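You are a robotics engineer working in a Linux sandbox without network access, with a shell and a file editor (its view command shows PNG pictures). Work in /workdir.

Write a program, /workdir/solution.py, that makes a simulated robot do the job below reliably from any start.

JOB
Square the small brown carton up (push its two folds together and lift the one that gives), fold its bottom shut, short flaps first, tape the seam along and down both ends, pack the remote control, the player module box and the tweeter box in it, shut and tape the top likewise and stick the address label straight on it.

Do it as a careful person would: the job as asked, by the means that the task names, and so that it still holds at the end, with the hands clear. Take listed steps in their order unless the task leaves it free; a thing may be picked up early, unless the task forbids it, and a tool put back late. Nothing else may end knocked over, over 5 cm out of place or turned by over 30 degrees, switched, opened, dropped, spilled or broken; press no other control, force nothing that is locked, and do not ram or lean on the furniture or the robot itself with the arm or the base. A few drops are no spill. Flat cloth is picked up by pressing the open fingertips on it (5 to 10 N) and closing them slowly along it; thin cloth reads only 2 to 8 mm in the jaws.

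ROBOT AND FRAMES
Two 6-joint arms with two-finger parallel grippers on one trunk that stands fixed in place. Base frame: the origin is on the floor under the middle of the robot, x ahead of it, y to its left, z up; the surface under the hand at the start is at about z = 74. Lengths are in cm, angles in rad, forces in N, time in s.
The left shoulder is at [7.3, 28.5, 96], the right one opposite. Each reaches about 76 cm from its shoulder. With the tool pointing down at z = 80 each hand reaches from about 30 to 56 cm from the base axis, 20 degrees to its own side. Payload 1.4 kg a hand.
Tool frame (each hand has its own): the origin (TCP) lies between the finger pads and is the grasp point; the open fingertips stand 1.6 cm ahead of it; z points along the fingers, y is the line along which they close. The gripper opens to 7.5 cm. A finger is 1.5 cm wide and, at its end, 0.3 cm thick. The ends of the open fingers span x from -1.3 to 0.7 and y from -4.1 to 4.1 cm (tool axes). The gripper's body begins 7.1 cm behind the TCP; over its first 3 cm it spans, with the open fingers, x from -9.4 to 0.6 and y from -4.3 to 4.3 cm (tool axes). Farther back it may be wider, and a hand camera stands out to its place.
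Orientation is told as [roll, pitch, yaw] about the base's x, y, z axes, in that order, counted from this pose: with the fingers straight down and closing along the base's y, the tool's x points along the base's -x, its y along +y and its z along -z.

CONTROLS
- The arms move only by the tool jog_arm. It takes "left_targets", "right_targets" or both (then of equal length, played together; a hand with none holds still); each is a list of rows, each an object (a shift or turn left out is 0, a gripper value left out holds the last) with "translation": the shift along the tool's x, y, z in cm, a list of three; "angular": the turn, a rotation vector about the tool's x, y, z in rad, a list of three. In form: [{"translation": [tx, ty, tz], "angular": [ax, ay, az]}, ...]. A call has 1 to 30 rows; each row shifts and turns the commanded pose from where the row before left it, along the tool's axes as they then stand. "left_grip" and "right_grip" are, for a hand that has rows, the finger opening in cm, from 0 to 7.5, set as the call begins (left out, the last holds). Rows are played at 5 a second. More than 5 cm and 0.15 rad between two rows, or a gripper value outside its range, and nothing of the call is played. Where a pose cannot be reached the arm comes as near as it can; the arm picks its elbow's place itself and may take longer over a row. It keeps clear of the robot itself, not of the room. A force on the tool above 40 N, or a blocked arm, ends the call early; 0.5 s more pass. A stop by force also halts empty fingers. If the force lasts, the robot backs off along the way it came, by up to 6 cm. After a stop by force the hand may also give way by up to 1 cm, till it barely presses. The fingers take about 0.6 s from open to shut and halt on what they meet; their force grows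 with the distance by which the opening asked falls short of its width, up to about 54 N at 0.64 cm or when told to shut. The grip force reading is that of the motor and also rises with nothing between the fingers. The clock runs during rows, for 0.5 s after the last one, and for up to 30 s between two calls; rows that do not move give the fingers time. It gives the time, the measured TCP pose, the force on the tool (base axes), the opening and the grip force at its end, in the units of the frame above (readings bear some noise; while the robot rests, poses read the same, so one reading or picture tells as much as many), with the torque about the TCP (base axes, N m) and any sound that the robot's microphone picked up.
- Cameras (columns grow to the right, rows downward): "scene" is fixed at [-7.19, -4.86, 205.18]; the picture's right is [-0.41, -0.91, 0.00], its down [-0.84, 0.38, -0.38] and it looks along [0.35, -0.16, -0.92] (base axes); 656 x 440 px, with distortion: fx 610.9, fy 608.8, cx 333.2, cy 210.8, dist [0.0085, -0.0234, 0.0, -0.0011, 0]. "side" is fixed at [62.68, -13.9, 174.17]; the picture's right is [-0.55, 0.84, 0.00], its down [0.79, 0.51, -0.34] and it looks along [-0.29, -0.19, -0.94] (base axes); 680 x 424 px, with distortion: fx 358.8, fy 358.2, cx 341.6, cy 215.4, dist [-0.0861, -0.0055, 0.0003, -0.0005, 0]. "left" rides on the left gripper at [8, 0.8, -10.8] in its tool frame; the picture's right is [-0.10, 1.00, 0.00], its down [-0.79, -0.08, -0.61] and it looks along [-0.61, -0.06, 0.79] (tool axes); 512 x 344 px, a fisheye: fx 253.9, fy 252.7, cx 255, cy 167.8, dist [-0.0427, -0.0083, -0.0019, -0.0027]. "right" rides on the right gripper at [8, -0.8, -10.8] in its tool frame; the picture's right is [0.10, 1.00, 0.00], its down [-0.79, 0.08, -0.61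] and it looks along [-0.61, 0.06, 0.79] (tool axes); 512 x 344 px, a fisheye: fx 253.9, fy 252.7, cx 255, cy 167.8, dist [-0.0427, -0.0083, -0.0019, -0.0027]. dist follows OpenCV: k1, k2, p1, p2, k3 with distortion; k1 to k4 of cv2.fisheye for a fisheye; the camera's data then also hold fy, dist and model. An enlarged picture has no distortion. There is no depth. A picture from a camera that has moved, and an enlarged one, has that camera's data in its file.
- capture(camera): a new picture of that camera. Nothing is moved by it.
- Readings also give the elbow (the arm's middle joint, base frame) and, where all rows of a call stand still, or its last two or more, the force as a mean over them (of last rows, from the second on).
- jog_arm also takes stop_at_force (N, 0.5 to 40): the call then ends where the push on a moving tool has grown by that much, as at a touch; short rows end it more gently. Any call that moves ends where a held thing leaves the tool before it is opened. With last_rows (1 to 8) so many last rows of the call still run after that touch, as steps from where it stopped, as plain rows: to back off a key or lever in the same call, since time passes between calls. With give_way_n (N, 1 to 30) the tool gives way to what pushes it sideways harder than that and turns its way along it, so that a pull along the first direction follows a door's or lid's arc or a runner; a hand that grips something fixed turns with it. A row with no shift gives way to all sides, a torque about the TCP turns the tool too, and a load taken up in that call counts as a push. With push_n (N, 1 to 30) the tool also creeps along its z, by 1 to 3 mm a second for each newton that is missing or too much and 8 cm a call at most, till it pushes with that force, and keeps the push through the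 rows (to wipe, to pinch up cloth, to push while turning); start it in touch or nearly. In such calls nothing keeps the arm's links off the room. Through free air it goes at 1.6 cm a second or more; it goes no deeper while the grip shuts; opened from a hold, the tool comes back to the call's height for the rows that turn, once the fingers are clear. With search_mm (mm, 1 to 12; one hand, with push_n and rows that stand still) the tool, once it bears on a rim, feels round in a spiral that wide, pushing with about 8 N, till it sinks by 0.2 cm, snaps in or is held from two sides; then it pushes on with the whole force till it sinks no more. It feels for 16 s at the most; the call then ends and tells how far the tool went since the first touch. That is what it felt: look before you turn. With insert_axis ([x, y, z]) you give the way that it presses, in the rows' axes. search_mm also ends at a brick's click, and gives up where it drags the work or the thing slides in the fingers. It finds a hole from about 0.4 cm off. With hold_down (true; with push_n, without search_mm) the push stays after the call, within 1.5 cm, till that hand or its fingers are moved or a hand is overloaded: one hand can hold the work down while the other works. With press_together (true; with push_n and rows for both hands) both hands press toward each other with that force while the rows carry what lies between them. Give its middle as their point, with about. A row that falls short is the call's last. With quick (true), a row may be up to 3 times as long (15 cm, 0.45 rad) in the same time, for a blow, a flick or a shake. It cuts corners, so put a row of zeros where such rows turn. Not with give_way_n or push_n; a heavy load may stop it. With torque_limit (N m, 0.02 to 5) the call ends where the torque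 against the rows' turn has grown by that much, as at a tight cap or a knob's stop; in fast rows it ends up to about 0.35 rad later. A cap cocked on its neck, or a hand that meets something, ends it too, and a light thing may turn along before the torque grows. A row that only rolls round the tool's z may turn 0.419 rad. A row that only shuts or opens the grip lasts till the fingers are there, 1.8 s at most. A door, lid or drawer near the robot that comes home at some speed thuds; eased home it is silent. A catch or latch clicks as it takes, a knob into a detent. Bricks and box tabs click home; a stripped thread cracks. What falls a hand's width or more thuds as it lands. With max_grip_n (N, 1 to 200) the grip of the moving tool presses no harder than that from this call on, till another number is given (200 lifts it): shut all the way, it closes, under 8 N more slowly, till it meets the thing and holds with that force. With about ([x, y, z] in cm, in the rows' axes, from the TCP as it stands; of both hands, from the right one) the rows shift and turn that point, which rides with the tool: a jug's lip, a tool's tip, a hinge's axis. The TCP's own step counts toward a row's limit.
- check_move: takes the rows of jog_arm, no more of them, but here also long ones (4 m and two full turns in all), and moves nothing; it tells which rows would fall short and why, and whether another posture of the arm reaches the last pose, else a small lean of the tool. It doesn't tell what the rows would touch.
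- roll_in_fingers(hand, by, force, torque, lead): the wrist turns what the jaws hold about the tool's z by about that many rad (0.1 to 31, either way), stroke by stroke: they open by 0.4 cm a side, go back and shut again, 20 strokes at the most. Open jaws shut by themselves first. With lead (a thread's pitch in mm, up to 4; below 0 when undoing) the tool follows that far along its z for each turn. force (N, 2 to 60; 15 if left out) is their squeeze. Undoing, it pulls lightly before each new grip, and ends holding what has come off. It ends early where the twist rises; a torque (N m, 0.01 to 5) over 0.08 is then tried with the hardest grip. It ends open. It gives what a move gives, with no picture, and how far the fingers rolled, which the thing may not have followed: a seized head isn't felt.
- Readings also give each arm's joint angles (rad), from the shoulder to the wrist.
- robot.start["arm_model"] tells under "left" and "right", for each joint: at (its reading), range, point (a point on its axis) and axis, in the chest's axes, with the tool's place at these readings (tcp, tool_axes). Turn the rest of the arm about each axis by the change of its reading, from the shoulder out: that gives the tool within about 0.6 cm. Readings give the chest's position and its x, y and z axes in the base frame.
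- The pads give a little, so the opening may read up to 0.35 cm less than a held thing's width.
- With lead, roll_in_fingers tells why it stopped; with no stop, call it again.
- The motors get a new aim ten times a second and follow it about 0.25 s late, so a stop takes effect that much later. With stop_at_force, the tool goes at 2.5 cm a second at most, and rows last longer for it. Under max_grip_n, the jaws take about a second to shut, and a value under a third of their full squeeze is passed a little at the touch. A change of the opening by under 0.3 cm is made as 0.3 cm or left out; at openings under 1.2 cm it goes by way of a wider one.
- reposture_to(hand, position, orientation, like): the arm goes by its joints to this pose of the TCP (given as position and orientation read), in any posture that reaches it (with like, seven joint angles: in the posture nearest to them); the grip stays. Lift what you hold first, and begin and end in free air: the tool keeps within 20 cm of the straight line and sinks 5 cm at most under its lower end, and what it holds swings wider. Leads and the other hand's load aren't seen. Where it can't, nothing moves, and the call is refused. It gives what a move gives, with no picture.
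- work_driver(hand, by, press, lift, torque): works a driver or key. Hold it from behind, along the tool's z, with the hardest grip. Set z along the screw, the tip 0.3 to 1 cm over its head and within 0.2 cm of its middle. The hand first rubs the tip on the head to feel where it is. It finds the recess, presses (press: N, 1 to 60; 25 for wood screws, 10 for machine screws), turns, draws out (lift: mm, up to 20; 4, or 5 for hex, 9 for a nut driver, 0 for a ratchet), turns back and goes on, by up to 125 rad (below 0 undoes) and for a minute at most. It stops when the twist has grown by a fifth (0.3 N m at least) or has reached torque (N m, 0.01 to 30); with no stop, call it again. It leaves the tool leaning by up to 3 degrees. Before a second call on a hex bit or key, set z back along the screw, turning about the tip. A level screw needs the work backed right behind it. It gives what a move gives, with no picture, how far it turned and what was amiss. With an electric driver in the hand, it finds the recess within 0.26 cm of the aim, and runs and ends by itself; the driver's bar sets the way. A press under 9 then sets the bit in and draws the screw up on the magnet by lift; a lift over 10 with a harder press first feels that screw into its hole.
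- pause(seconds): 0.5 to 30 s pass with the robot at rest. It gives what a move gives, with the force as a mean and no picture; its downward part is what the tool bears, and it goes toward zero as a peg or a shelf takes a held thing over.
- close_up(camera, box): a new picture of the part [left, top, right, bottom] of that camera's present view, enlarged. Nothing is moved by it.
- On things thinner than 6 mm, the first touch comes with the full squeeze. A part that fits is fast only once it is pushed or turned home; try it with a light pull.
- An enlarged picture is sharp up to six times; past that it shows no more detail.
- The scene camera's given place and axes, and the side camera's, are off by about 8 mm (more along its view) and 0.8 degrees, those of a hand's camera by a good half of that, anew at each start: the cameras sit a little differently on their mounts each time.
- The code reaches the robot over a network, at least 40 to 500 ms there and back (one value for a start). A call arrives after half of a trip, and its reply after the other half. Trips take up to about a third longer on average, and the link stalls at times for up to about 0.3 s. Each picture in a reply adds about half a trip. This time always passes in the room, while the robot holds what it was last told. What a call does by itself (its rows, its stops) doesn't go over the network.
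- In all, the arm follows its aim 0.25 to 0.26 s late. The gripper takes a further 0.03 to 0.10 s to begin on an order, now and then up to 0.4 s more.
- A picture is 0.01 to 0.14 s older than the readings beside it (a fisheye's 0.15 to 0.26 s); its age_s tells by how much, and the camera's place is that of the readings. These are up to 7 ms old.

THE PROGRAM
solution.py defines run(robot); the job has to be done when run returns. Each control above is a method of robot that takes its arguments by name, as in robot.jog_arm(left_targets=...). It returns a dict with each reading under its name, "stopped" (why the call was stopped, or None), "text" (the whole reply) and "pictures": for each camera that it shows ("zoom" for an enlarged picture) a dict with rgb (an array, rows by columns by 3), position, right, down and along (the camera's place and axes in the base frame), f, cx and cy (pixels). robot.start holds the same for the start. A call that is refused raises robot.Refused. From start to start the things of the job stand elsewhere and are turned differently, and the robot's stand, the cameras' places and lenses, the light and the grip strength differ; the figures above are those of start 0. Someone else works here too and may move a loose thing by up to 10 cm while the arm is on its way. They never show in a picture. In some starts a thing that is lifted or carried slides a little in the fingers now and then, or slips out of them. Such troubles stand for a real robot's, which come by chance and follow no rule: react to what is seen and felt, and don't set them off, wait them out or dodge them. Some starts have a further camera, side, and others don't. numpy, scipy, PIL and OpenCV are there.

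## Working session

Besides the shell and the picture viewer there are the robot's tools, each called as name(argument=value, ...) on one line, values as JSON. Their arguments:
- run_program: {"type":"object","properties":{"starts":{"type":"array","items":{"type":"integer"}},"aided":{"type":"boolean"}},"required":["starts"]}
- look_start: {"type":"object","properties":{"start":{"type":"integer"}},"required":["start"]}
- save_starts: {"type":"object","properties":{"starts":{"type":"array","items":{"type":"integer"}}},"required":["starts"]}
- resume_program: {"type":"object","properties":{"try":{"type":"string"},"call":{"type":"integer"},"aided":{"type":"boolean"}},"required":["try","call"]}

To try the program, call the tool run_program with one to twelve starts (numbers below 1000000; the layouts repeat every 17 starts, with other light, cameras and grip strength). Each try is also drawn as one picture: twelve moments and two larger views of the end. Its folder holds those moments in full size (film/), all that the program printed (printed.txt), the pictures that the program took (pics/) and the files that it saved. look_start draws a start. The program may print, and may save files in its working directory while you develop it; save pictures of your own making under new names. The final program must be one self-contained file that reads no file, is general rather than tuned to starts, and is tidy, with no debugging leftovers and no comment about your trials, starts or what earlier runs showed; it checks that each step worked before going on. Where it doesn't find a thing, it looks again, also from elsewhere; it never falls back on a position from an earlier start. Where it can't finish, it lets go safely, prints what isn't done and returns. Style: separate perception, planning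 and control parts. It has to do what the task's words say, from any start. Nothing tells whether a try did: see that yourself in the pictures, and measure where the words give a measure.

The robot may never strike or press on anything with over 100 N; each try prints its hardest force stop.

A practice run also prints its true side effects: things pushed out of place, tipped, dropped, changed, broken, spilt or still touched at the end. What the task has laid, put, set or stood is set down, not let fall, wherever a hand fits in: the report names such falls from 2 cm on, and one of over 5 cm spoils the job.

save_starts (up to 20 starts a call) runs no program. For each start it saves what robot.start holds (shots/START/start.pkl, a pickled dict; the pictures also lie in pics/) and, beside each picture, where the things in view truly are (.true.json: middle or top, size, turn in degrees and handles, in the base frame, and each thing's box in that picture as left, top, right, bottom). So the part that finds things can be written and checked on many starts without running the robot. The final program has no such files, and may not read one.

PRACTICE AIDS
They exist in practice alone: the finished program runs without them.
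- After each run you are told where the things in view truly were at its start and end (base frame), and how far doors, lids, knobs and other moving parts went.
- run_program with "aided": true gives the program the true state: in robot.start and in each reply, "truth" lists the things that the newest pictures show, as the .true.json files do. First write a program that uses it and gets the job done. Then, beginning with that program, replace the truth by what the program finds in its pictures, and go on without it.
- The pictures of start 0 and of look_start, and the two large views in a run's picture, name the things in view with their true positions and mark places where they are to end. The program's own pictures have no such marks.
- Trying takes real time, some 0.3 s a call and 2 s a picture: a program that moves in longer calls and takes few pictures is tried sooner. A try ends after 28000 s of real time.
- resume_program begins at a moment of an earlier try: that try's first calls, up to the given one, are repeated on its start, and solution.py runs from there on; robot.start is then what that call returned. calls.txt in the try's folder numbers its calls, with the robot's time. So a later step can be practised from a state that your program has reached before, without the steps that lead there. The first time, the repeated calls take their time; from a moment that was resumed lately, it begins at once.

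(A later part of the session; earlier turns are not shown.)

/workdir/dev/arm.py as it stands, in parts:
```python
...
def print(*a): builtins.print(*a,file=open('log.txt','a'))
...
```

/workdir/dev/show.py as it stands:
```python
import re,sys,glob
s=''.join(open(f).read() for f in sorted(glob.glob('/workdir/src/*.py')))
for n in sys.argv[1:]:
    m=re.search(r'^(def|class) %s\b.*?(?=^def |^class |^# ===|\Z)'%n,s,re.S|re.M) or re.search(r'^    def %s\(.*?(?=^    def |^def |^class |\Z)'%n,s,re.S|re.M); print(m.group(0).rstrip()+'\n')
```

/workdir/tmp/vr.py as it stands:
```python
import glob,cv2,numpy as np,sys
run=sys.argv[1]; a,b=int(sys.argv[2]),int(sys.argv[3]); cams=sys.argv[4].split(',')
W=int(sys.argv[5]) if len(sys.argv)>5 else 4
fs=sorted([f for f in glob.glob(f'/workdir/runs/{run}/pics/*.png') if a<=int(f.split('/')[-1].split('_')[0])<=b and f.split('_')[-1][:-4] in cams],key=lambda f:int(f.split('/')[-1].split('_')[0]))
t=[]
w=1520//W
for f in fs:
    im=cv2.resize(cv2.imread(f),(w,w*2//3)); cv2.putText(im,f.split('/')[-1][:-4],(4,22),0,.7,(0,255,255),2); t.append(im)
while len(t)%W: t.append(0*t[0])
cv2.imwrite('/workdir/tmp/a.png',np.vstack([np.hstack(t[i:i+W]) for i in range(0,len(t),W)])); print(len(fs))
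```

View /workdir/tmp/a.png

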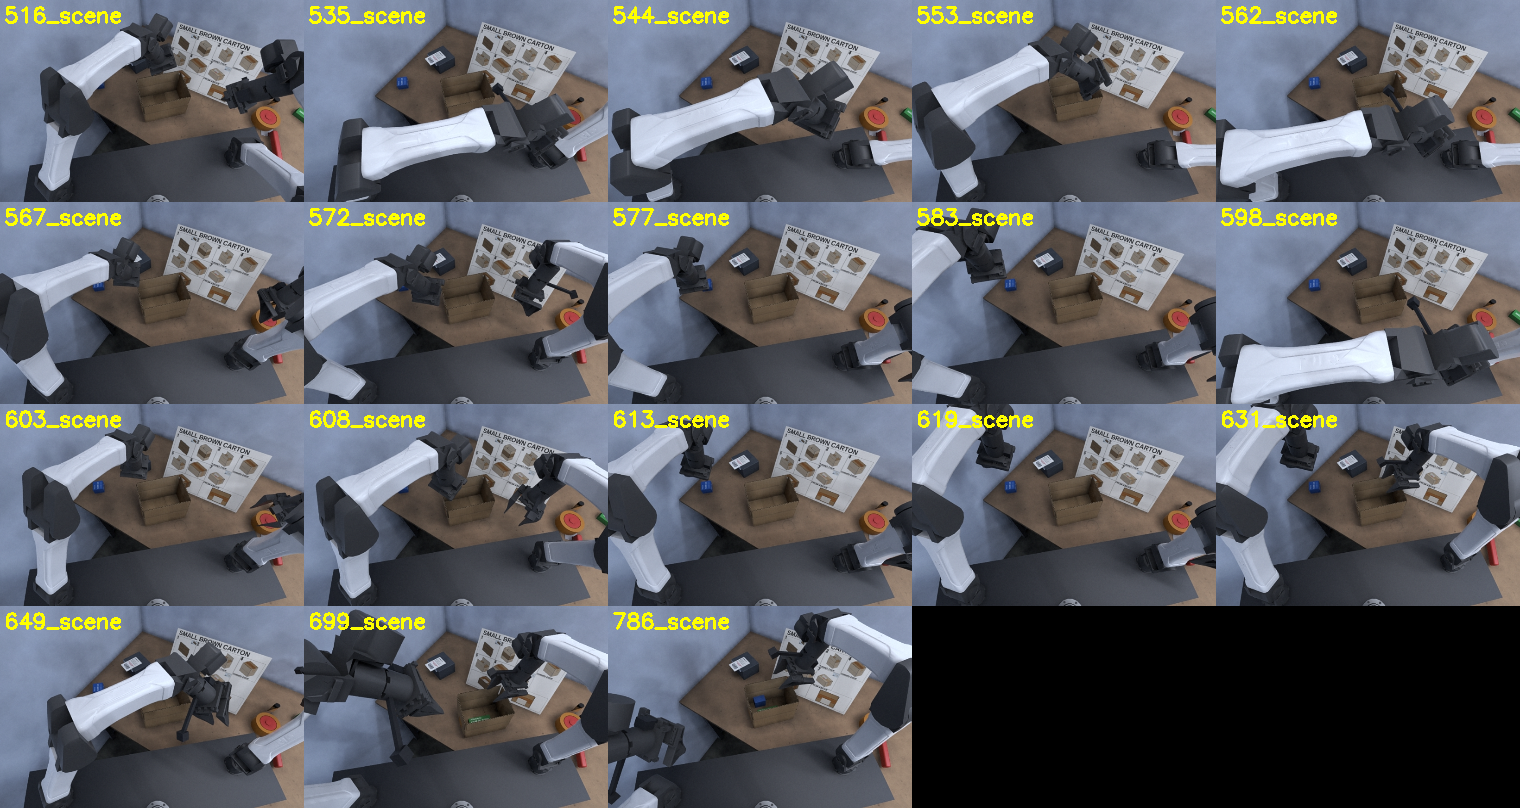

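```bash
cd /workdir; python3 tmp/vr.py 088_start413 520 632 right,zoom 6; python3 dev/show.py look glance search peer sight; grep -n "^GOODS\|^COLOURS" -A12 dev/sol.py | head -60
```

```text
39
    def look(self, name, stay=False):
        """See where a thing is now. Unless the hands have to stay, they look from elsewhere if need be."""
        if self.glance(name) or stay:
            return
        pictures = self.look_around(dict.fromkeys(HANDS, origin(self.world.place(name))), 32)
        if not self.sight(name, pictures):
            self.world.lost |= {name} & {GUN, *GOODS}
            self.seek(name, pictures)

    def glance(self, name, within=NEARBY):
        return self.sight(name, self.watch(name), within)

def search(world, name, patterns, yaws, pictures, within):
    """The number of the pattern that fits best within a distance of a thing's last place, and its place there or None."""
    obstacles = world.obstacles(name)
    overview, allowed = Overview(pictures, obstacles), (world.inset(MAP) > 1) & (obstacles.gap(MAP + Z) > (-2 if name == GUN else .3))
    if within < ANYWHERE:
        allowed &= norm((MAP - origin(world.place(name)))[..., :2]) < within
    places, scores = zip(*(overview.match(pattern, yaws, allowed) for pattern in patterns))
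    return np.argmax(scores), on_table(*places[np.argmax(scores)]) if max(scores) > {'carton': .2, GUN: .45}.get(name, .33) else None

    def peer(self, target, direction):
        """Pictures of a point, with the right hand's camera in this direction from it."""
        def liking(joints):
            return 15 * unit(apply(tool_pose(RIGHT, joints), Calibration.LENS) - target) @ unit(direction)

        self.travel({RIGHT: self.view(RIGHT, target, 30, liking)})
        return self.eyes.watch(target, 25)

    def sight(self, name, pictures, within=NEARBY):
        return recognise(self.world, name, pictures, self.calibration, within)

422:GOODS = {'remote control': (vec(12.5, 4.2, 1.9), 'grey'),
423-         'player module box': (vec(10.5, 4.2, 2.8), 'green'),
424-         'tweeter box': (vec(5.6, 5.2, 3.6), 'blue')}
425-
426-
427-def symmetries(name):
428-    """The turns after which a thing can be held just as well."""
429-    length, width, _ = GOODS[name][0]
430-    return np.arange(0, 4, 1 if length < width + 1 else 2) * QUARTER
431-
432-
433-# The label's x runs from its free end onto the feeder.
434-LABEL, LABEL_Z, LABEL_HOLD = vec(10, 6.2, .04), 7.5, 4.6
--
555:COLOURS = {'table': ((-.14, -.045, -1), (.1, .03, .7)),
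556-           'card': ((-.03, .03, -1.3), (.26, .13, .8)),
557-           'brown': ((-.14, -.045, -1.3), (.26, .13, .8)),
558-           'tape': ((.24, .04, -1.3), (1.5, .5, 1)),
559-           'white': ((-.52, -.15, .3), (-.22, -.02, 2)),
560-           'dark': ((-.7, -.2, -2), (-.28, -.04, .1)),
561-           'grey': ((-.58, -.18, -1.6), (-.25, -.04, .45)),
562-           'green': ((-.9, .08, -1.5), (-.15, .9, .8)),
563-           'blue': ((-2.5, -.7, -1.5), (-.85, -.15, .5)),
564-           'red': ((.03, -.7, -1.2), (1.8, -.14, .8))}
565-# How much colder card looks the deeper it is in the shade.
566-SHADE = np.float32([.08, .035, 0])
567-
--
2753:GOODS_GRIP, GUN_GRIP, LABEL_GRIP = 12, 200, 15
2754-
2755-
2756-def load_of(name, foot, opening):
2757-    """A thing as a load in jaws so far open. A box that has tumbled may be held by other faces than usual."""
2758-    if name == GUN:
2759-        return Load(name, foot, HANDLE_WIDTH, place_balls(GUN_LYING, GUN_BALLS), GUN_WEIGHT, apply(GUN_LYING, GUN_BALANCE))
2760-    length, _, height = size = GOODS[name][0]
2761-    width = size[np.argmin(abs(size - opening))]
2762-    return Load(name, foot, width, np.array([[x, 0, height / 2, 2.4] for x in (2 - length / 2, 0, length / 2 - 2)]), .8)
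2763-
2764-
2765-def pick_up(work, hand, name, plan, busy=False):
```

View /workdir/tmp/a.png

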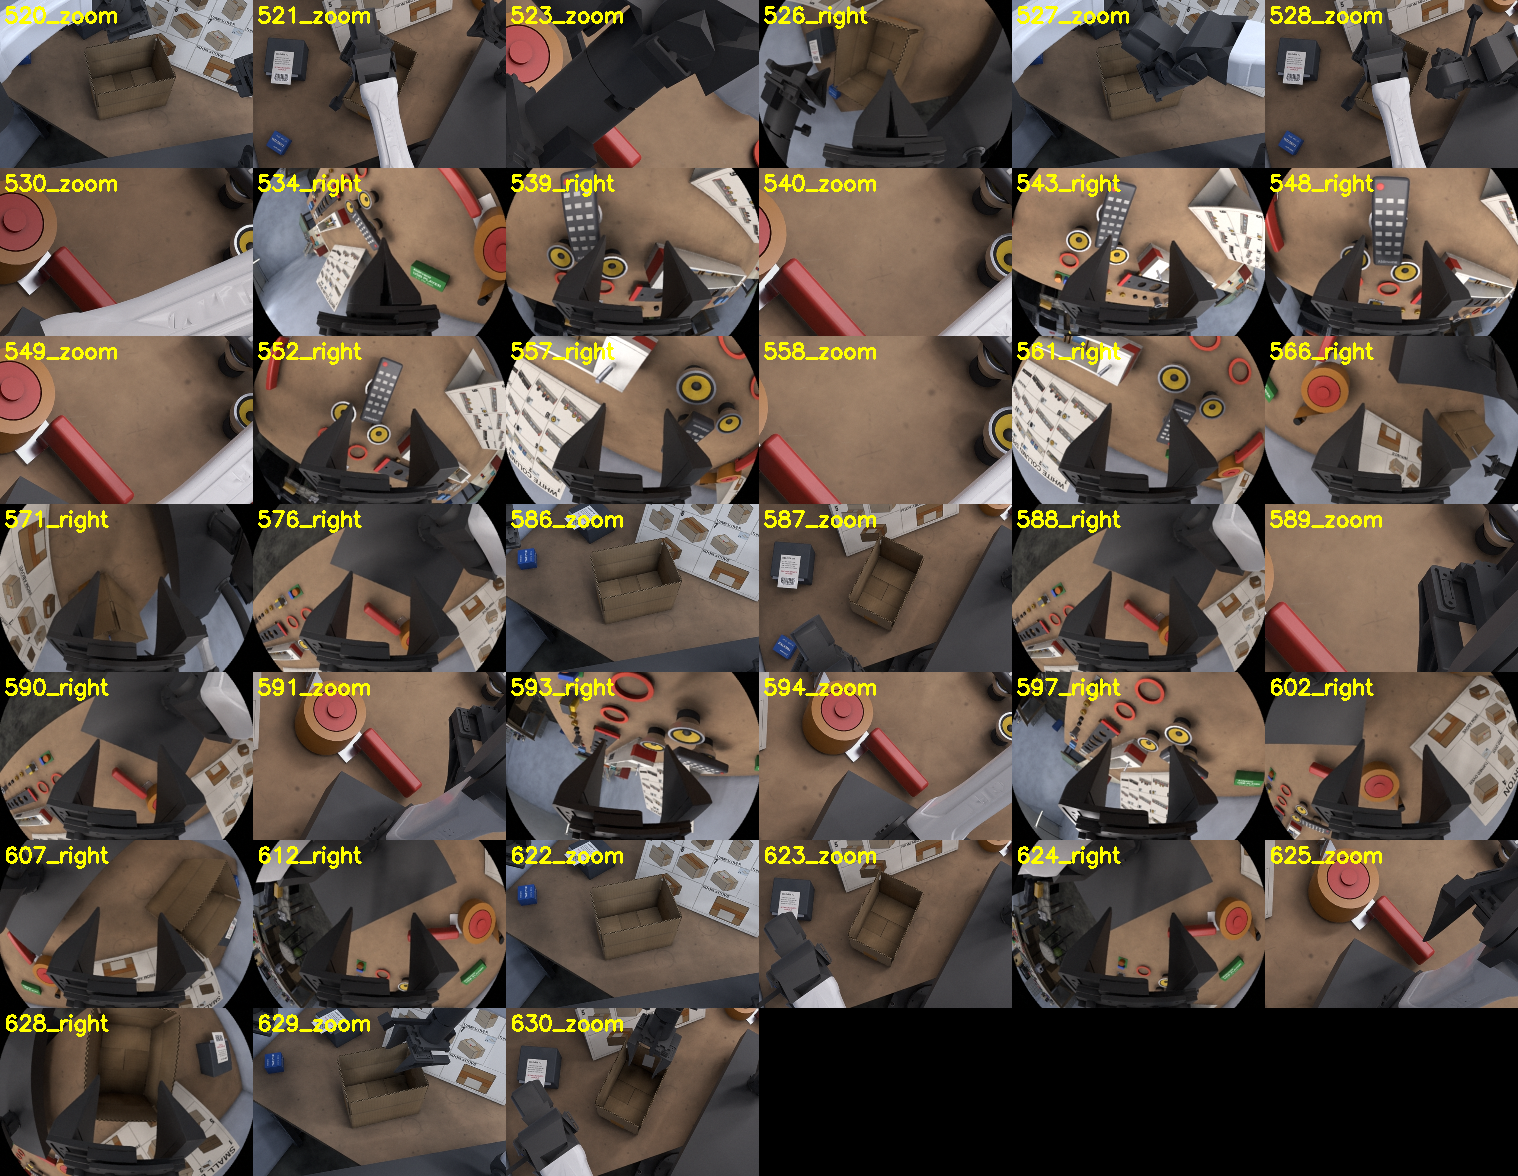

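```bash
cd /workdir; python3 tmp/vr.py 088_start413 0 121 right,side 6; python3 dev/show.py siding put_down Picture survey clutter obstacles; sed -n 45,112p runs/088_start413/calls.txt | cut -c1-150
```

```text
23
def siding(calibration, world, name, zone, taker):
    """A hand that can move a thing out of a zone, and a place for it; with a taker, one for that hand to grasp it at."""
    place, obstacles = world.places[name], world.obstacles(name)
    rooms = [min(choose(calibration, carrying(hand, name, place, place), obstacles)[1], ENOUGH) for hand in HANDS]

    def plans(choice):
        if taker:
            yield grasping(choice[1], taker, name)
        yield carrying(choice[0], name, place, choice[1])

    def handy(hand):
        return calibration.arm(hand).solve(goals[:, None] @ packing_grip(name, symmetries(name)))[1].max(1) > (.5 if taker else 1.5)

    step = 2 if taker else 3
    goals = on_table(*grid(span(-9, 69, step), span(-78, 42, step), span(0, 2.6, .52)))
    rims = passing(bulk(name, place).rim_points(), footing(name, place), [goals])
    room = np.minimum(np.minimum((obstacles + TRUNK).gap(rims), world.inset(rims) + .5), zone.gap(rims) + 1.5).min(1)
    fits = (room > 2) & (handy(taker) if taker else True)
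    goals, middles = goals[fits], origin(goals[fits])
    likings = (.5 * np.minimum(room[fits], 6) + .2 * np.minimum((TRUNK + bulk(GUN, world.places[GUN])).gap(middles), 15)
               - .01 * distance(place, goals)[0])
    likings = np.concatenate([likings + 2 * handy(hand) - .1 * abs(norm((middles - SHOULDER[hand])[:, :2]) - 40) for hand in HANDS])
    return best_place(calibration, list(product(HANDS, goals)), likings, plans, obstacles, np.repeat(rooms, len(goals)))

def put_down(work, hand, place, busy=False):
    work.go_to(laying(hand, work.regard(hand), place), {hand: 0}, busy)
    stages = chosen(laying(hand, work.regard(hand), place), {hand: 0})
    work.play(stages, set_down=.4)
    work.release(hand, place, work.arms.opening(hand) + 2.4)
    work.play(stages, leave=.7)

class Picture:
    """A picture with its camera, and with the state that the arms were in."""

    def __init__(self, camera, data, arms, calibration):
        self.camera = camera
        self.rgb = data['rgb']
        self.focal = np.array([data['f'], data.get('fy', data['f'])])
        self.centre = np.array([data['cx'], data['cy']])
        self.fisheye = data.get('model') == 'fisheye'
        self.distortion = np.array(data.get('dist', np.zeros(5)))
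        self.joints = {hand: arms.bent(hand) for hand in HANDS}
        self.openings = {hand: arms.opening(hand) for hand in HANDS}
        self.loads = {hand: arms.load_balls(hand) for hand in HANDS}
        self.given = at(data['position'])
        self.given[:3, :3] = Rotation.from_matrix(np.transpose([data['right'], data['down'], data['along']])).as_matrix()
        if camera in HANDS:
            self.given = inverse(read_pose(arms.readings, camera)) @ self.given
        self.valid = self._lit_area()
        self.place(calibration)
        if camera not in calibration.table_colours:
            find_table_colour(calibration, [self])
        self.colours = log_colours(self.rgb) - calibration.table_colours[camera]

    def place(self, calibration, shake=np.zeros(6)):
        self.pose = calibration.camera_pose(self) @ twist(shake)
        balls = np.concatenate([calibration.arm(hand).balls(self.joints[hand], self.openings[hand], self.loads.get(hand))[:, :4]
                                + [0, 0, 0, .3 if hand == self.camera else .9] for hand in HANDS])
        self.balls = balls[norm(balls[:, :3] - origin(self.pose)) > balls[:, 3] + 2]

    def _lit_area(self):
        """The pixels that are not in the black rim of a fisheye."""
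        valid = np.zeros(self.rgb.shape[:2], np.uint8)
        lit = cv2.blur(self.rgb.max(2), (5, 5)) > (16 if self.fisheye else -1)
        if lit.any():
            cv2.fillConvexPoly(valid, cv2.convexHull(cv2.findNonZero(lit.astype(np.uint8))), 1)
        return cv2.erode(valid, np.ones((11, 11)), borderValue=0)

    def project(self, points):
        x, y, z = np.moveaxis((points - origin(self.pose)) @ self.pose[:3, :3], -1, 0)
        k = self.distortion
        if self.fisheye:
            radius = np.sqrt(x * x + y * y) + 1e-9
            angle = np.arctan2(radius, z)
            square = np.minimum(angle * angle, 2)
            scale = angle * (1 + square * (k[0] + square * (k[1] + square * (k[2] + square * k[3])))) / radius
            plane = x * scale, y * scale
        else:
            x, y = x / np.maximum(z, 1e-3), y / np.maximum(z, 1e-3)
            square = np.minimum(x * x + y * y, 2.5)
            scale = 1 + square * (k[0] + square * (k[1] + square * k[4])) + np.clip(2 * (k[2] * y + k[3] * x), -.1, .1)
            plane = x * scale + k[3] * square, y * scale + k[2] * square
        return np.stack(plane, -1) * self.focal + self.centre

    def shows(self, points, obstacles=Boxes()):
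        """Which points are in the picture and not hidden by the robot or the obstacles."""
        shown = pick(self.valid, self.project(points)) > 0
        eye, points = origin(self.pose), points[shown]
        centres, radii = np.float32(self.balls[:, :3] - eye), np.float32(self.balls[:, 3])
        along = np.float32(unit(points - eye)) @ centres.T
        behind_arm = (along > np.sqrt(norm(centres) ** 2 - radii ** 2)) & (along < np.float32(norm(points - eye))[:, None])
        shown[shown] = ~behind_arm.any(1) & ~(obstacles + TRUNK).hide(eye, points)
        return shown

def survey(work):
    world, eyes, arms, calibration = work.world, work.eyes, work.arms, work.calibration
    find_table(world, list(eyes.first.values()))
    world.carton = Carton(0, 0, 0, shear=FLAT).placed(world.table @ shift(52, 20))
    work.seek('carton', list(eyes.first.values()))
    target, pictures = origin(world.carton.foot), []
    for hand in HANDS * 5:
        earlier = np.array([picture.joints[hand] for picture in pictures] + [arms.joints(hand)])

        def novelty(joints):
            return 2 * np.minimum(norm((joints[:, None] - earlier) * [1, 1, 1, 1.5, 1.5, .7]).min(1), 1.5)

        work.travel({hand: work.view(hand, target, 32, novelty)}, {hand: WIDE_OPEN})
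        pictures += eyes.take(hand)
    around = work.look_around()
    for hand in HANDS:
        own = [picture for picture in pictures + around if picture.camera == hand]
        find_table_colour(calibration, [*own, eyes.first[hand]])
        find_mount(calibration, own)
    if not calibrate(world, calibration, eyes.zoom(target, 26) + pictures):
        raise Trouble('the views of the carton do not agree')
    pictures = around + pictures[-4:]
    for picture in pictures:
        picture.place(calibration)
    find_table(world, pictures + list(eyes.first.values()))
    if 'leaflet' in world.places:
        recognise(world, 'leaflet', around, calibration)
    for name in (GUN, 'label', *BERTHS):
        work.seek(name, pictures)
    world.clutter = find_clutter(world, pictures)
    work.gun_home = work.gun_stand = world.places[GUN]

45 109.1 s capture
46 110.1 s capture
47 118.8 s jog_arm
48 125.7 s jog_arm
49 128.0 s jog_arm
50 128.6 s capture
51 130.8 s jog_arm
52 132.4 s jog_arm
53 133.9 s jog_arm
54 137.1 s jog_arm
55 137.7 s capture
56 138.3 s close_up
57 138.8 s close_up
58 141.6 s jog_arm
59 142.2 s capture
60 142.8 s close_up
61 143.3 s close_up
62 145.1 s jog_arm
63 146.4 s jog_arm
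64 148.2 s jog_arm
65 148.8 s capture
66 149.8 s capture
67 152.4 s jog_arm
68 153.0 s capture
69 155.2 s jog_arm
70 156.8 s jog_arm
71 158.3 s jog_arm
72 166.6 s jog_arm
73 168.0 s jog_arm
74 168.6 s capture
75 169.2 s close_up
76 169.8 s close_up
77 172.5 s jog_arm
78 173.2 s capture
79 173.7 s close_up
80 174.3 s close_up
81 176.6 s jog_arm
82 177.8 s jog_arm
83 179.7 s jog_arm
84 180.3 s capture
85 181.2 s capture
86 189.7 s jog_arm
87 196.6 s jog_arm
88 198.4 s jog_arm
89 199.0 s capture
90 201.2 s jog_arm
91 202.9 s jog_arm
92 204.3 s jog_arm
93 212.1 s jog_arm
94 214.5 s jog_arm
95 215.1 s capture
96 215.6 s capture
97 216.2 s close_up
98 216.7 s close_up
99 217.8 s capture
100 218.4 s capture
101 221.5 s jog_arm
102 226.5 s jog_arm
103 228.2 s jog_arm
104 229.9 s jog_arm
105 230.5 s capture
106 231.0 s capture
107 231.6 s close_up
108 232.1 s close_up
109 235.4 s jog_arm
110 236.0 s capture
111 236.5 s capture
112 237.1 s close_upTraceback (most recent call last):
  File "/workdir/dev/show.py", line 4, in <module>
    m=re.search(r'^(def|class) %s\b.*?(?=^def |^class |^# ===|\Z)'%n,s,re.S|re.M) or re.search(r'^    def %s\(.*?(?=^    def |^def |^class |\Z)'%n,s,re.S|re.M); print(m.group(0).rstrip()+'\n')
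                                                                                                                                                                       ^^^^^^^
AttributeError: 'NoneType' object has no attribute 'group'
```

View /workdir/tmp/a.png

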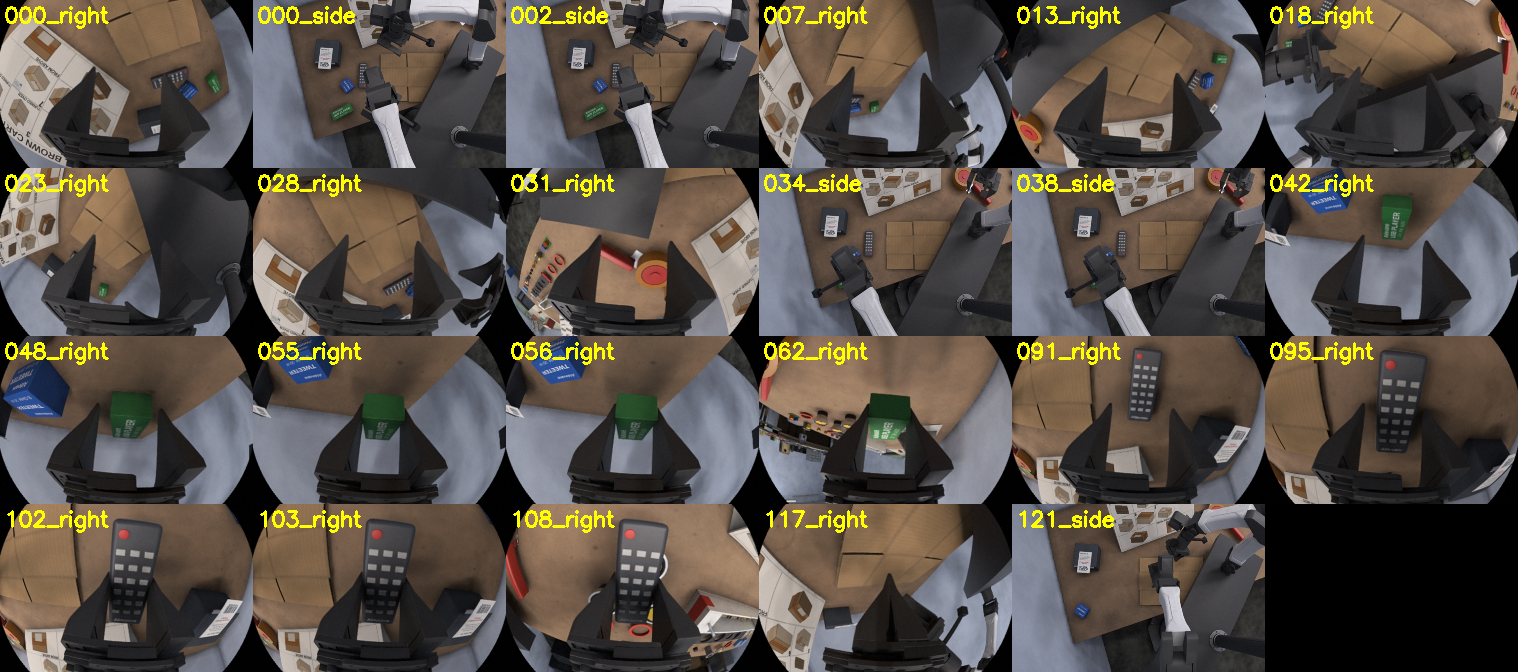

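```bash
cd /workdir; python3 dev/show.py find_clutter Overview World look_around seek review best_place regard; grep -n "clutter" dev/sol.py; grep -n "siding\|set_aside" dev/sol.py
```

```text
def find_clutter(world, pictures):
    """Boxes over whatever else lies on the table."""
    obstacles = world.obstacles()
    odd = (Overview(pictures, obstacles).evidence('brown', 1) < -.4) & (world.inset(MAP) > 4) & ((obstacles + TRUNK).gap(MAP) > 8)
    cells = [(MAP[rows, columns][0, 0], MAP[rows, columns][-1, -1])
             for rows, columns in ndimage.find_objects(ndimage.label(ndimage.binary_opening(odd, np.ones((2, 2))))[0])]
    return Boxes([at((low + high) / 2 + 2 * Z) for low, high in cells], [high - low + [2, 2, 4] for low, high in cells])

class Overview:
    """Pictures merged into maps of 1 cm cells, as seen from straight above."""

    def __init__(self, pictures, obstacles=Boxes()):
        self.pictures, self.obstacles = pictures, obstacles
        self.layers = {}

    def layer(self, height):
        """Each picture's colours at a height above the table, and where it shows any."""
        if height not in self.layers:
            points = MAP + height * Z
            self.layers[height] = (np.array([pick(p.colours, p.project(points)) for p in self.pictures]),
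                                   np.array([p.shows(points, self.obstacles) for p in self.pictures]))
        return self.layers[height]

    def evidence(self, kind, height):
        """From -1 to 1: whether this colour is seen at this height; 0 where nothing is seen."""
        colours, shown = self.layer(height)
        return np.float32(((2 * likeness(colours, kind) - 1) * shown).sum(0) / (shown.sum(0) + .2))

    def match(self, pattern, yaws, allowed=True):
        """Where a pattern fits best, as x, y and yaw, and how well, from -1 to 1.

        A pattern is a list of patches: colour, height, points in the plane, weight.
        """
        maps = [self.evidence(kind, height) for kind, height, _, _ in pattern]
        reach = int(max(norm(points).max() for _, _, points, _ in pattern)) + 1
        scores = np.zeros((len(yaws),) + MAP.shape[:2], np.float32)
        for score, yaw in zip(scores, yaws):
            for evidence, (_, _, points, weight) in zip(maps, pattern):
                kernel = np.zeros((2 * reach + 1,) * 2, np.float32)
                cells = np.rint(rotate(turn(Z, yaw), points)).astype(int) + reach
                np.add.at(kernel, (cells[:, 0], cells[:, 1]), weight / len(points))
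                score += cv2.filter2D(evidence, -1, kernel, borderType=cv2.BORDER_CONSTANT)
        scores = np.where(allowed, scores / sum(abs(patch[3]) for patch in pattern), -1)
        turned, row, column = peak(scores)
        return np.array([MAP_X[row], MAP_Y[column], yaws[turned]]), scores.max()

    def table(self):
        """The table's near left corner, with x along its near edge, and its depth."""
        colours, shown = self.layer(0)
        brown = ndimage.binary_opening(((likeness(colours, 'brown') > .5) & shown).any(0), np.ones((3, 3)))
        votes = np.where(brown, 1., -.8 * shown.any(0)).ravel()
        best = -np.inf, None, None
        for yaw in np.radians(span(-165, -60, 1.5)):
            along, deep = np.rint(rotate(turn(Z, -yaw), MAP)).reshape(-1, 3).T[:2].astype(int) + 150
            cells = np.bincount(along * 300 + deep, votes, 300 * 300).reshape(300, 300)
            sums = cells[::-1].cumsum(0)[::-1].cumsum(1)
            gains = sums - np.minimum.accumulate(sums, 1)
            left, back = peak(gains)
            if gains.max() > best[0]:
                front = np.argmin(sums[left, :back + 1])
                best = gains.max(), on_table(0, 0, yaw) @ shift(left - 150.5, front - 149.5), back - front
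        return best[1:]

class World:
    """Where the things were last seen, which of them are in a hand, and which have been lost sight of."""

    def __init__(self):
        self.table = self.depth = self.carton = None
        self.places, self.held, self.lost, self.clutter = {}, set(), set(), Boxes()

    def place(self, name):
        return self.carton.foot if name == 'carton' else self.places[name]

    def goods(self):
        """The goods that lie on the table."""
        return [name for name in GOODS if name in self.places and name not in self.held | self.lost]

    def walls(self):
        return Boxes(self.table @ at([[-10, 0, 50], [0, self.depth + 10, 50]]), [[20, 400, 200], [400, 20, 200]])

    def inset(self, points):
        """How far points are from the table's edges, negative beyond them."""
        along, deep, _ = np.moveaxis(apply(inverse(self.table), points), -1, 0)
        return np.minimum(along, np.minimum(deep, self.depth - deep))

    def obstacles(self, *without):
        boxes = self.walls() + self.clutter
        if self.carton and 'carton' not in without:
            boxes += self.carton.boxes()
        for name, place in self.places.items():
            if name not in {*without, *self.held, *self.lost - {GUN}}:
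                boxes += bulk(name, place)
        return boxes

    def look_around(self, targets=None, far=38):
        """Pictures from all cameras, with those of the hands on a point each, by default on either side of the table."""
        targets = targets or {LEFT: apply(self.world.table, vec(20, 22)), RIGHT: apply(self.world.table, vec(88, 22))}
        left, arm = self.view(LEFT, targets[LEFT], far, others=np.array([[30, -50, 105, 22.] * 2])), self.calibration.arm(LEFT)
        right = self.view(RIGHT, targets[RIGHT], far, others=arm.balls(arm.solve(left)[0], WIDE_OPEN))
        self.travel({LEFT: left, RIGHT: right})
        return self.eyes.take(*HANDS, *self.eyes.fixed)

    def seek(self, name, pictures):
        """Find a thing anywhere on the table, in these pictures or in further ones from other places."""
        tries = [{hand: apply(self.world.table, vec(52 + SIDE[hand] * aside, deep)) for hand in HANDS}
                 for aside, deep in ((25, 30), (10, 18), (40, 12))]
        further = (self.look_around(targets, 32) for targets in tries)
        if not self.sight(name, pictures, ANYWHERE) and not any(self.sight(name, views, ANYWHERE) for views in further):
            raise Trouble(f'the {name} is nowhere to be seen')

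    def review(self):
        """See whether any of the loose things has been moved."""
        pictures = self.eyes.take(*self.eyes.fixed)
        for name in (GUN, *GOODS):
            if name in self.world.places.keys() - self.world.held:
                self.sight(name, pictures)

def best_place(calibration, candidates, likings, plans, obstacles, enough=ENOUGH, most=500):
    """The candidate with the best sum of its liking and of the least room that the plans for it leave.

    Where a plan is a list, the best of these ways counts.
    """
    best, enough = (-np.inf, None, None), np.broadcast_to(enough, len(likings))
    for number in np.argsort(-likings - worth(enough))[:most]:
        room, untried = enough[number], plans(candidates[number])
        while worth(room) + likings[number] > best[0] + .15 and (plan := next(untried, None)):
            room = min(room, max(choose(calibration, ways, obstacles)[1] for ways in (plan if isinstance(plan, list) else [plan])))
        if worth(room) + likings[number] > best[0] + .15:
            best = worth(room) + likings[number], candidates[number], room
    if best[1] is None or best[2] < -1.5:
        raise Trouble('there is no place with enough room')
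    return best[1]

    def regard(self, hand):
        """See how its load now lies in a hand."""
        load = self.arms.loads[hand]
        load.pose = fit_held(load.name, load.pose, *self.eyes.take(hand), self.calibration)
        return load

1004:        self.places, self.held, self.lost, self.clutter = {}, set(), set(), Boxes()
1022:        boxes = self.walls() + self.clutter
1068:def find_clutter(world, pictures):
2745:    world.clutter = find_clutter(world, pictures)
2149:def siding(calibration, world, name, zone, taker):
2817:def set_aside(work, name, zone=Boxes(), taker=None):
2818:    hand, goal = siding(work.calibration, work.world, name, zone, taker)
2833:    set_aside(work, hindrance, footprint(work.calibration, ways, numbers) + work_zone(work.spot))
2885:            set_aside(work, moved[-1], zone)
3263:        set_aside(work, name, taker=hand)
```

```bash
cd /workdir; python3 dev/show.py run attempt 2>/dev/null; sed -n '/^def run/,$p' dev/sol.py | head -5; ls runs/*/checks.pkl | wc -l; grep -n "checks\|shows_packed" dev/*.py tmp/*.py | grep -v "^dev/sol\|^tmp/sol" | head -20
```

```text
def run(robot):
    work = Work(robot)
    for number, (_, step) in enumerate(STEPS):
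        if trouble := persist(work, step):
            print(f'Stopped because {trouble}. Not done: ' + '; '.join(what for what, _ in STEPS[number:]) + '.')
            return

def run(robot):
    work = Work(robot)
    for number, (_, step) in enumerate(STEPS):
        if trouble := persist(work, step):
            print(f'Stopped because {trouble}. Not done: ' + '; '.join(what for what, _ in STEPS[number:]) + '.')
119
dev/fake.py:33:    sol.read_flaps=lambda w,p:w.carton; sol.recognise=lambda *a:True; sol.shows_packed=lambda *a:True; sol.fit_label=lambda w,e,*a:e; _ls=sol.lay_strip
dev/harness.py:185:        r=f(*a); pickle.dump((G.n,name,[x for x in a[:-1]],[p.n for p in a[-1]],[p.pose for p in a[-1]],G.work.calibration,r),open('checks.pkl','ab'))
dev/harness.py:189:spy('shows_tape'); spy('shows_packed')
dev/tapes.py:6:    if not os.path.exists(d+'/checks.pkl'): continue
dev/tapes.py:8:    for n,name,a,ns,poses,cal,r in stream(d+'/checks.pkl'):
```

```bash
cd /workdir; grep -n "^MAP" dev/sol.py; cat dev/tapes.py; python3 dev/show.py view watch patch; sed -n '/^class Work/,/def /p' dev/sol.py; sed -n '/^class Work/,+16p' dev/sol.py | tail -12; sed -n 2822,2836p dev/sol.py; sed -n 2868,2890p dev/sol.py
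python3 - <<'E'
import json,numpy as np,cv2
d=json.load(open('/workdir/runs/088_start413/pics/031_right.json'))
p=np.array([-2.5,-78.1,76])-d['position']; x,y,z=[p@np.array(d[k]) for k in('right','down','along')]
r=np.hypot(x,y);a=np.arctan2(r,z);print(x/r*a*d['f']+d['cx'],y/r*a*d['f']+d['cy'])
E
```

```text
651:MAP_X, MAP_Y = span(-20, 100, 1), span(-100, 60, 1)
652:MAP = vec(MAP_X[:, None], MAP_Y, TABLE_Z)
"""tapes.py run : for each start, the right-camera picture of each successful tape check, unwrapped -> tmp/a.png"""
import sys; sys.path.insert(0,'/workdir/dev')
from data import *
rows=[]
for d in sorted(glob.glob('/workdir/runs/%s_start*'%sys.argv[1])):
    if not os.path.exists(d+'/checks.pkl'): continue
    run=d.split('/')[-1]; row=[]
    for n,name,a,ns,poses,cal,r in stream(d+'/checks.pkl'):
        if name!='shows_tape' or not r: continue
        c=a[0]; P,_=load_obs(run,cal,lambda o:o['n'] in ns); k=[i for i,p in enumerate(P) if p.camera=='right']
        if not k: continue
        p=P[k[0]]; p.pose=poses[k[0]]; s,v=np.meshgrid(np.arange(-10.2,19,1/12),np.arange(-4.5,4.5,1/12))
        pts=np.stack([np.minimum(s,10.4),v,-np.maximum(s-10.4,0)],-1); uv=p.project(apply(c.top,pts)).astype(np.float32)
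        o=[o for o in stream(d+'/obs.pkl') if o['n']==ns[k[0]]][0]; im=cv2.remap(cv2.imdecode(o['data']['rgb'],1),uv[...,0],uv[...,1],cv2.INTER_LINEAR)
        im=np.clip(im*(130/np.median(im[...,0])),0,255).astype(np.uint8)
        for x in range(0,9): im[:4+4*(x%5==0),int((20.6+x)*12)]=255
        cv2.putText(im,f'{run[9:]} {n}',(2,12),0,.4,(255,255,0)); row.append(np.pad(im,[(1,1),(1,1),(0,0)]))
    if row: rows.append(np.hstack((row+[0*row[0]]*4)[:4]))
cv2.imwrite('/workdir/tmp/a.png',np.vstack(rows)[...,::-1])
    def view(self, hand, target, far, liking=lambda joints: 0, others=None):
        """A pose from which the hand's camera sees a point, or if need be a nearer one, clear of other balls or else of the other arm."""
        poses = viewing(target, far * np.array([.9, 1.05, 1.2, 1.5, 2]), span(.6, 1.5, .15),
                        bearing(hand, target) + span(-1.4, 1.4, .35), span(-1, 1, .5))
        joints = self.calibration.arm(hand).solve(poses)[0]
        eyes, screens = apply(poses, Calibration.LENS), self.world.obstacles('carton') + TRUNK
        hidden = np.mean([screens.hide(target + vec(aside, 0, 8), eyes) for aside in (-5, 0, 5)], 0)
        remote = np.maximum(norm(eyes - target) / far - 1.2, 0)
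        ways = Ways(WIDE_OPEN, liking(joints) - stride(joints, self.arms.joints(hand)) / 80 - 6 * hidden - 12 * remote,
                    load=self.arms.load_balls(hand), slack=np.full(HAND_BALLS, -2.), look=[poses])
        others = self.arms.balls(OTHER[hand]) if others is None else others
        numbers, room = choose(self.calibration, {hand: ways}, self.world.obstacles(), others)
        beyond = (target - SHOULDER[hand] - 35 * X) * [1, 1, 0]
        if room < -.5 and norm(beyond) > 30:
            return self.view(hand, target - 15 * unit(beyond), far, liking, others)
        return poses[numbers[hand]]

    def watch(self, point, radius):
        """Pictures of a point from the hands' cameras that face it, and from the fixed ones."""
        facing = [hand for hand in HANDS if unit(apply(inverse(self.arms.pose(hand)), point) - Calibration.LENS) @ GAZE > .55]
        return self.take(*facing) + self.zoom(point, radius)

def patch(length, width, middle=vec()):
    """Points that fill a rectangle."""
    return vec(*grid(span(.25, length - .25, .5) - length / 2, span(.25, width - .25, .5) - width / 2)) + middle

class Work:
    def __init__(self, robot):
        self.world = World()
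        self.spot = self.bed = self.gun_home = self.gun_stand = self.label_hold = None
        self.outcomes, self.immovable = [], set()

    def choose(self, ways, *without):
        """The numbers of the best ways, and their room. A single hand also keeps clear of the other one."""
        others = None if len(ways) == 2 else self.arms.balls(OTHER[next(iter(ways))])
        return choose(self.calibration, ways, self.world.obstacles(*without), others)

    def room(self, ways, *without):
        return choose(self.calibration, ways, self.world.obstacles(*without))[1]



def make_way(work, name, ways):
    """Set aside the one of the goods that most hinders these ways to work on a thing. Tells whether any did."""
    world = work.world
    numbers, free = choose(work.calibration, ways, world.obstacles(name, *GOODS))
    rooms = {other: work.room(ways, name, *GOODS.keys() - {other}) for other in world.goods() if other not in {name, *work.immovable}}
    if not rooms or min(rooms.values()) > min(free - .5, .5):
        return False
    hindrance, before = min(rooms, key=rooms.get), work.immovable
    work.immovable = before | {name, hindrance}
    set_aside(work, hindrance, footprint(work.calibration, ways, numbers) + work_zone(work.spot))
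    work.immovable = before
    return True

        displace(stages, hand, at(work.arms.miss(hand) * [-.8, -.8, 0]))
    work.arms.move({hand: aims[-1:] for hand, aims in stages['slide'].items()}, .4)
    work.play(stages, leave=.6)


def make_room(work):
    """Choose where to work, move aside the goods that lie there, and slide the flat carton into reach."""
    world = work.world
    work.spot, work.bed = work_spot(work.calibration, world)
    goal = squaring_spot(work.calibration, world, work.spot)
    zone, moved = squaring_zone(world.carton, goal) + work_zone(work.spot), []
    room = work.room(squeezing(world.carton.placed(goal)), 'carton', *GOODS)
    for attempt in range(10):
        crowding = in_the_way(world, zone, moved)
        apart, turned = distance(world.carton.foot, goal)
        if crowding:
            moved.append(min(crowding, key=lambda name: norm(origin(world.places[name]) - SHOULDER[LEFT])))
            set_aside(work, moved[-1], zone)
            continue
        if apart < 2.5 and turned < .12 and (attempt > 6 or work.room(squeezing(world.carton), 'carton', *GOODS) > min(room - .6, .3)):
            return
        halfway = at(origin(blend(world.carton.foot, goal, .6))) @ attitude(world.carton.foot)
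        stages = work.approach('carton', lambda carton: dragging(carton, goal), lambda carton: dragging(carton, halfway, [RIGHT]))
167.5992247260077 254.12841924153787
```

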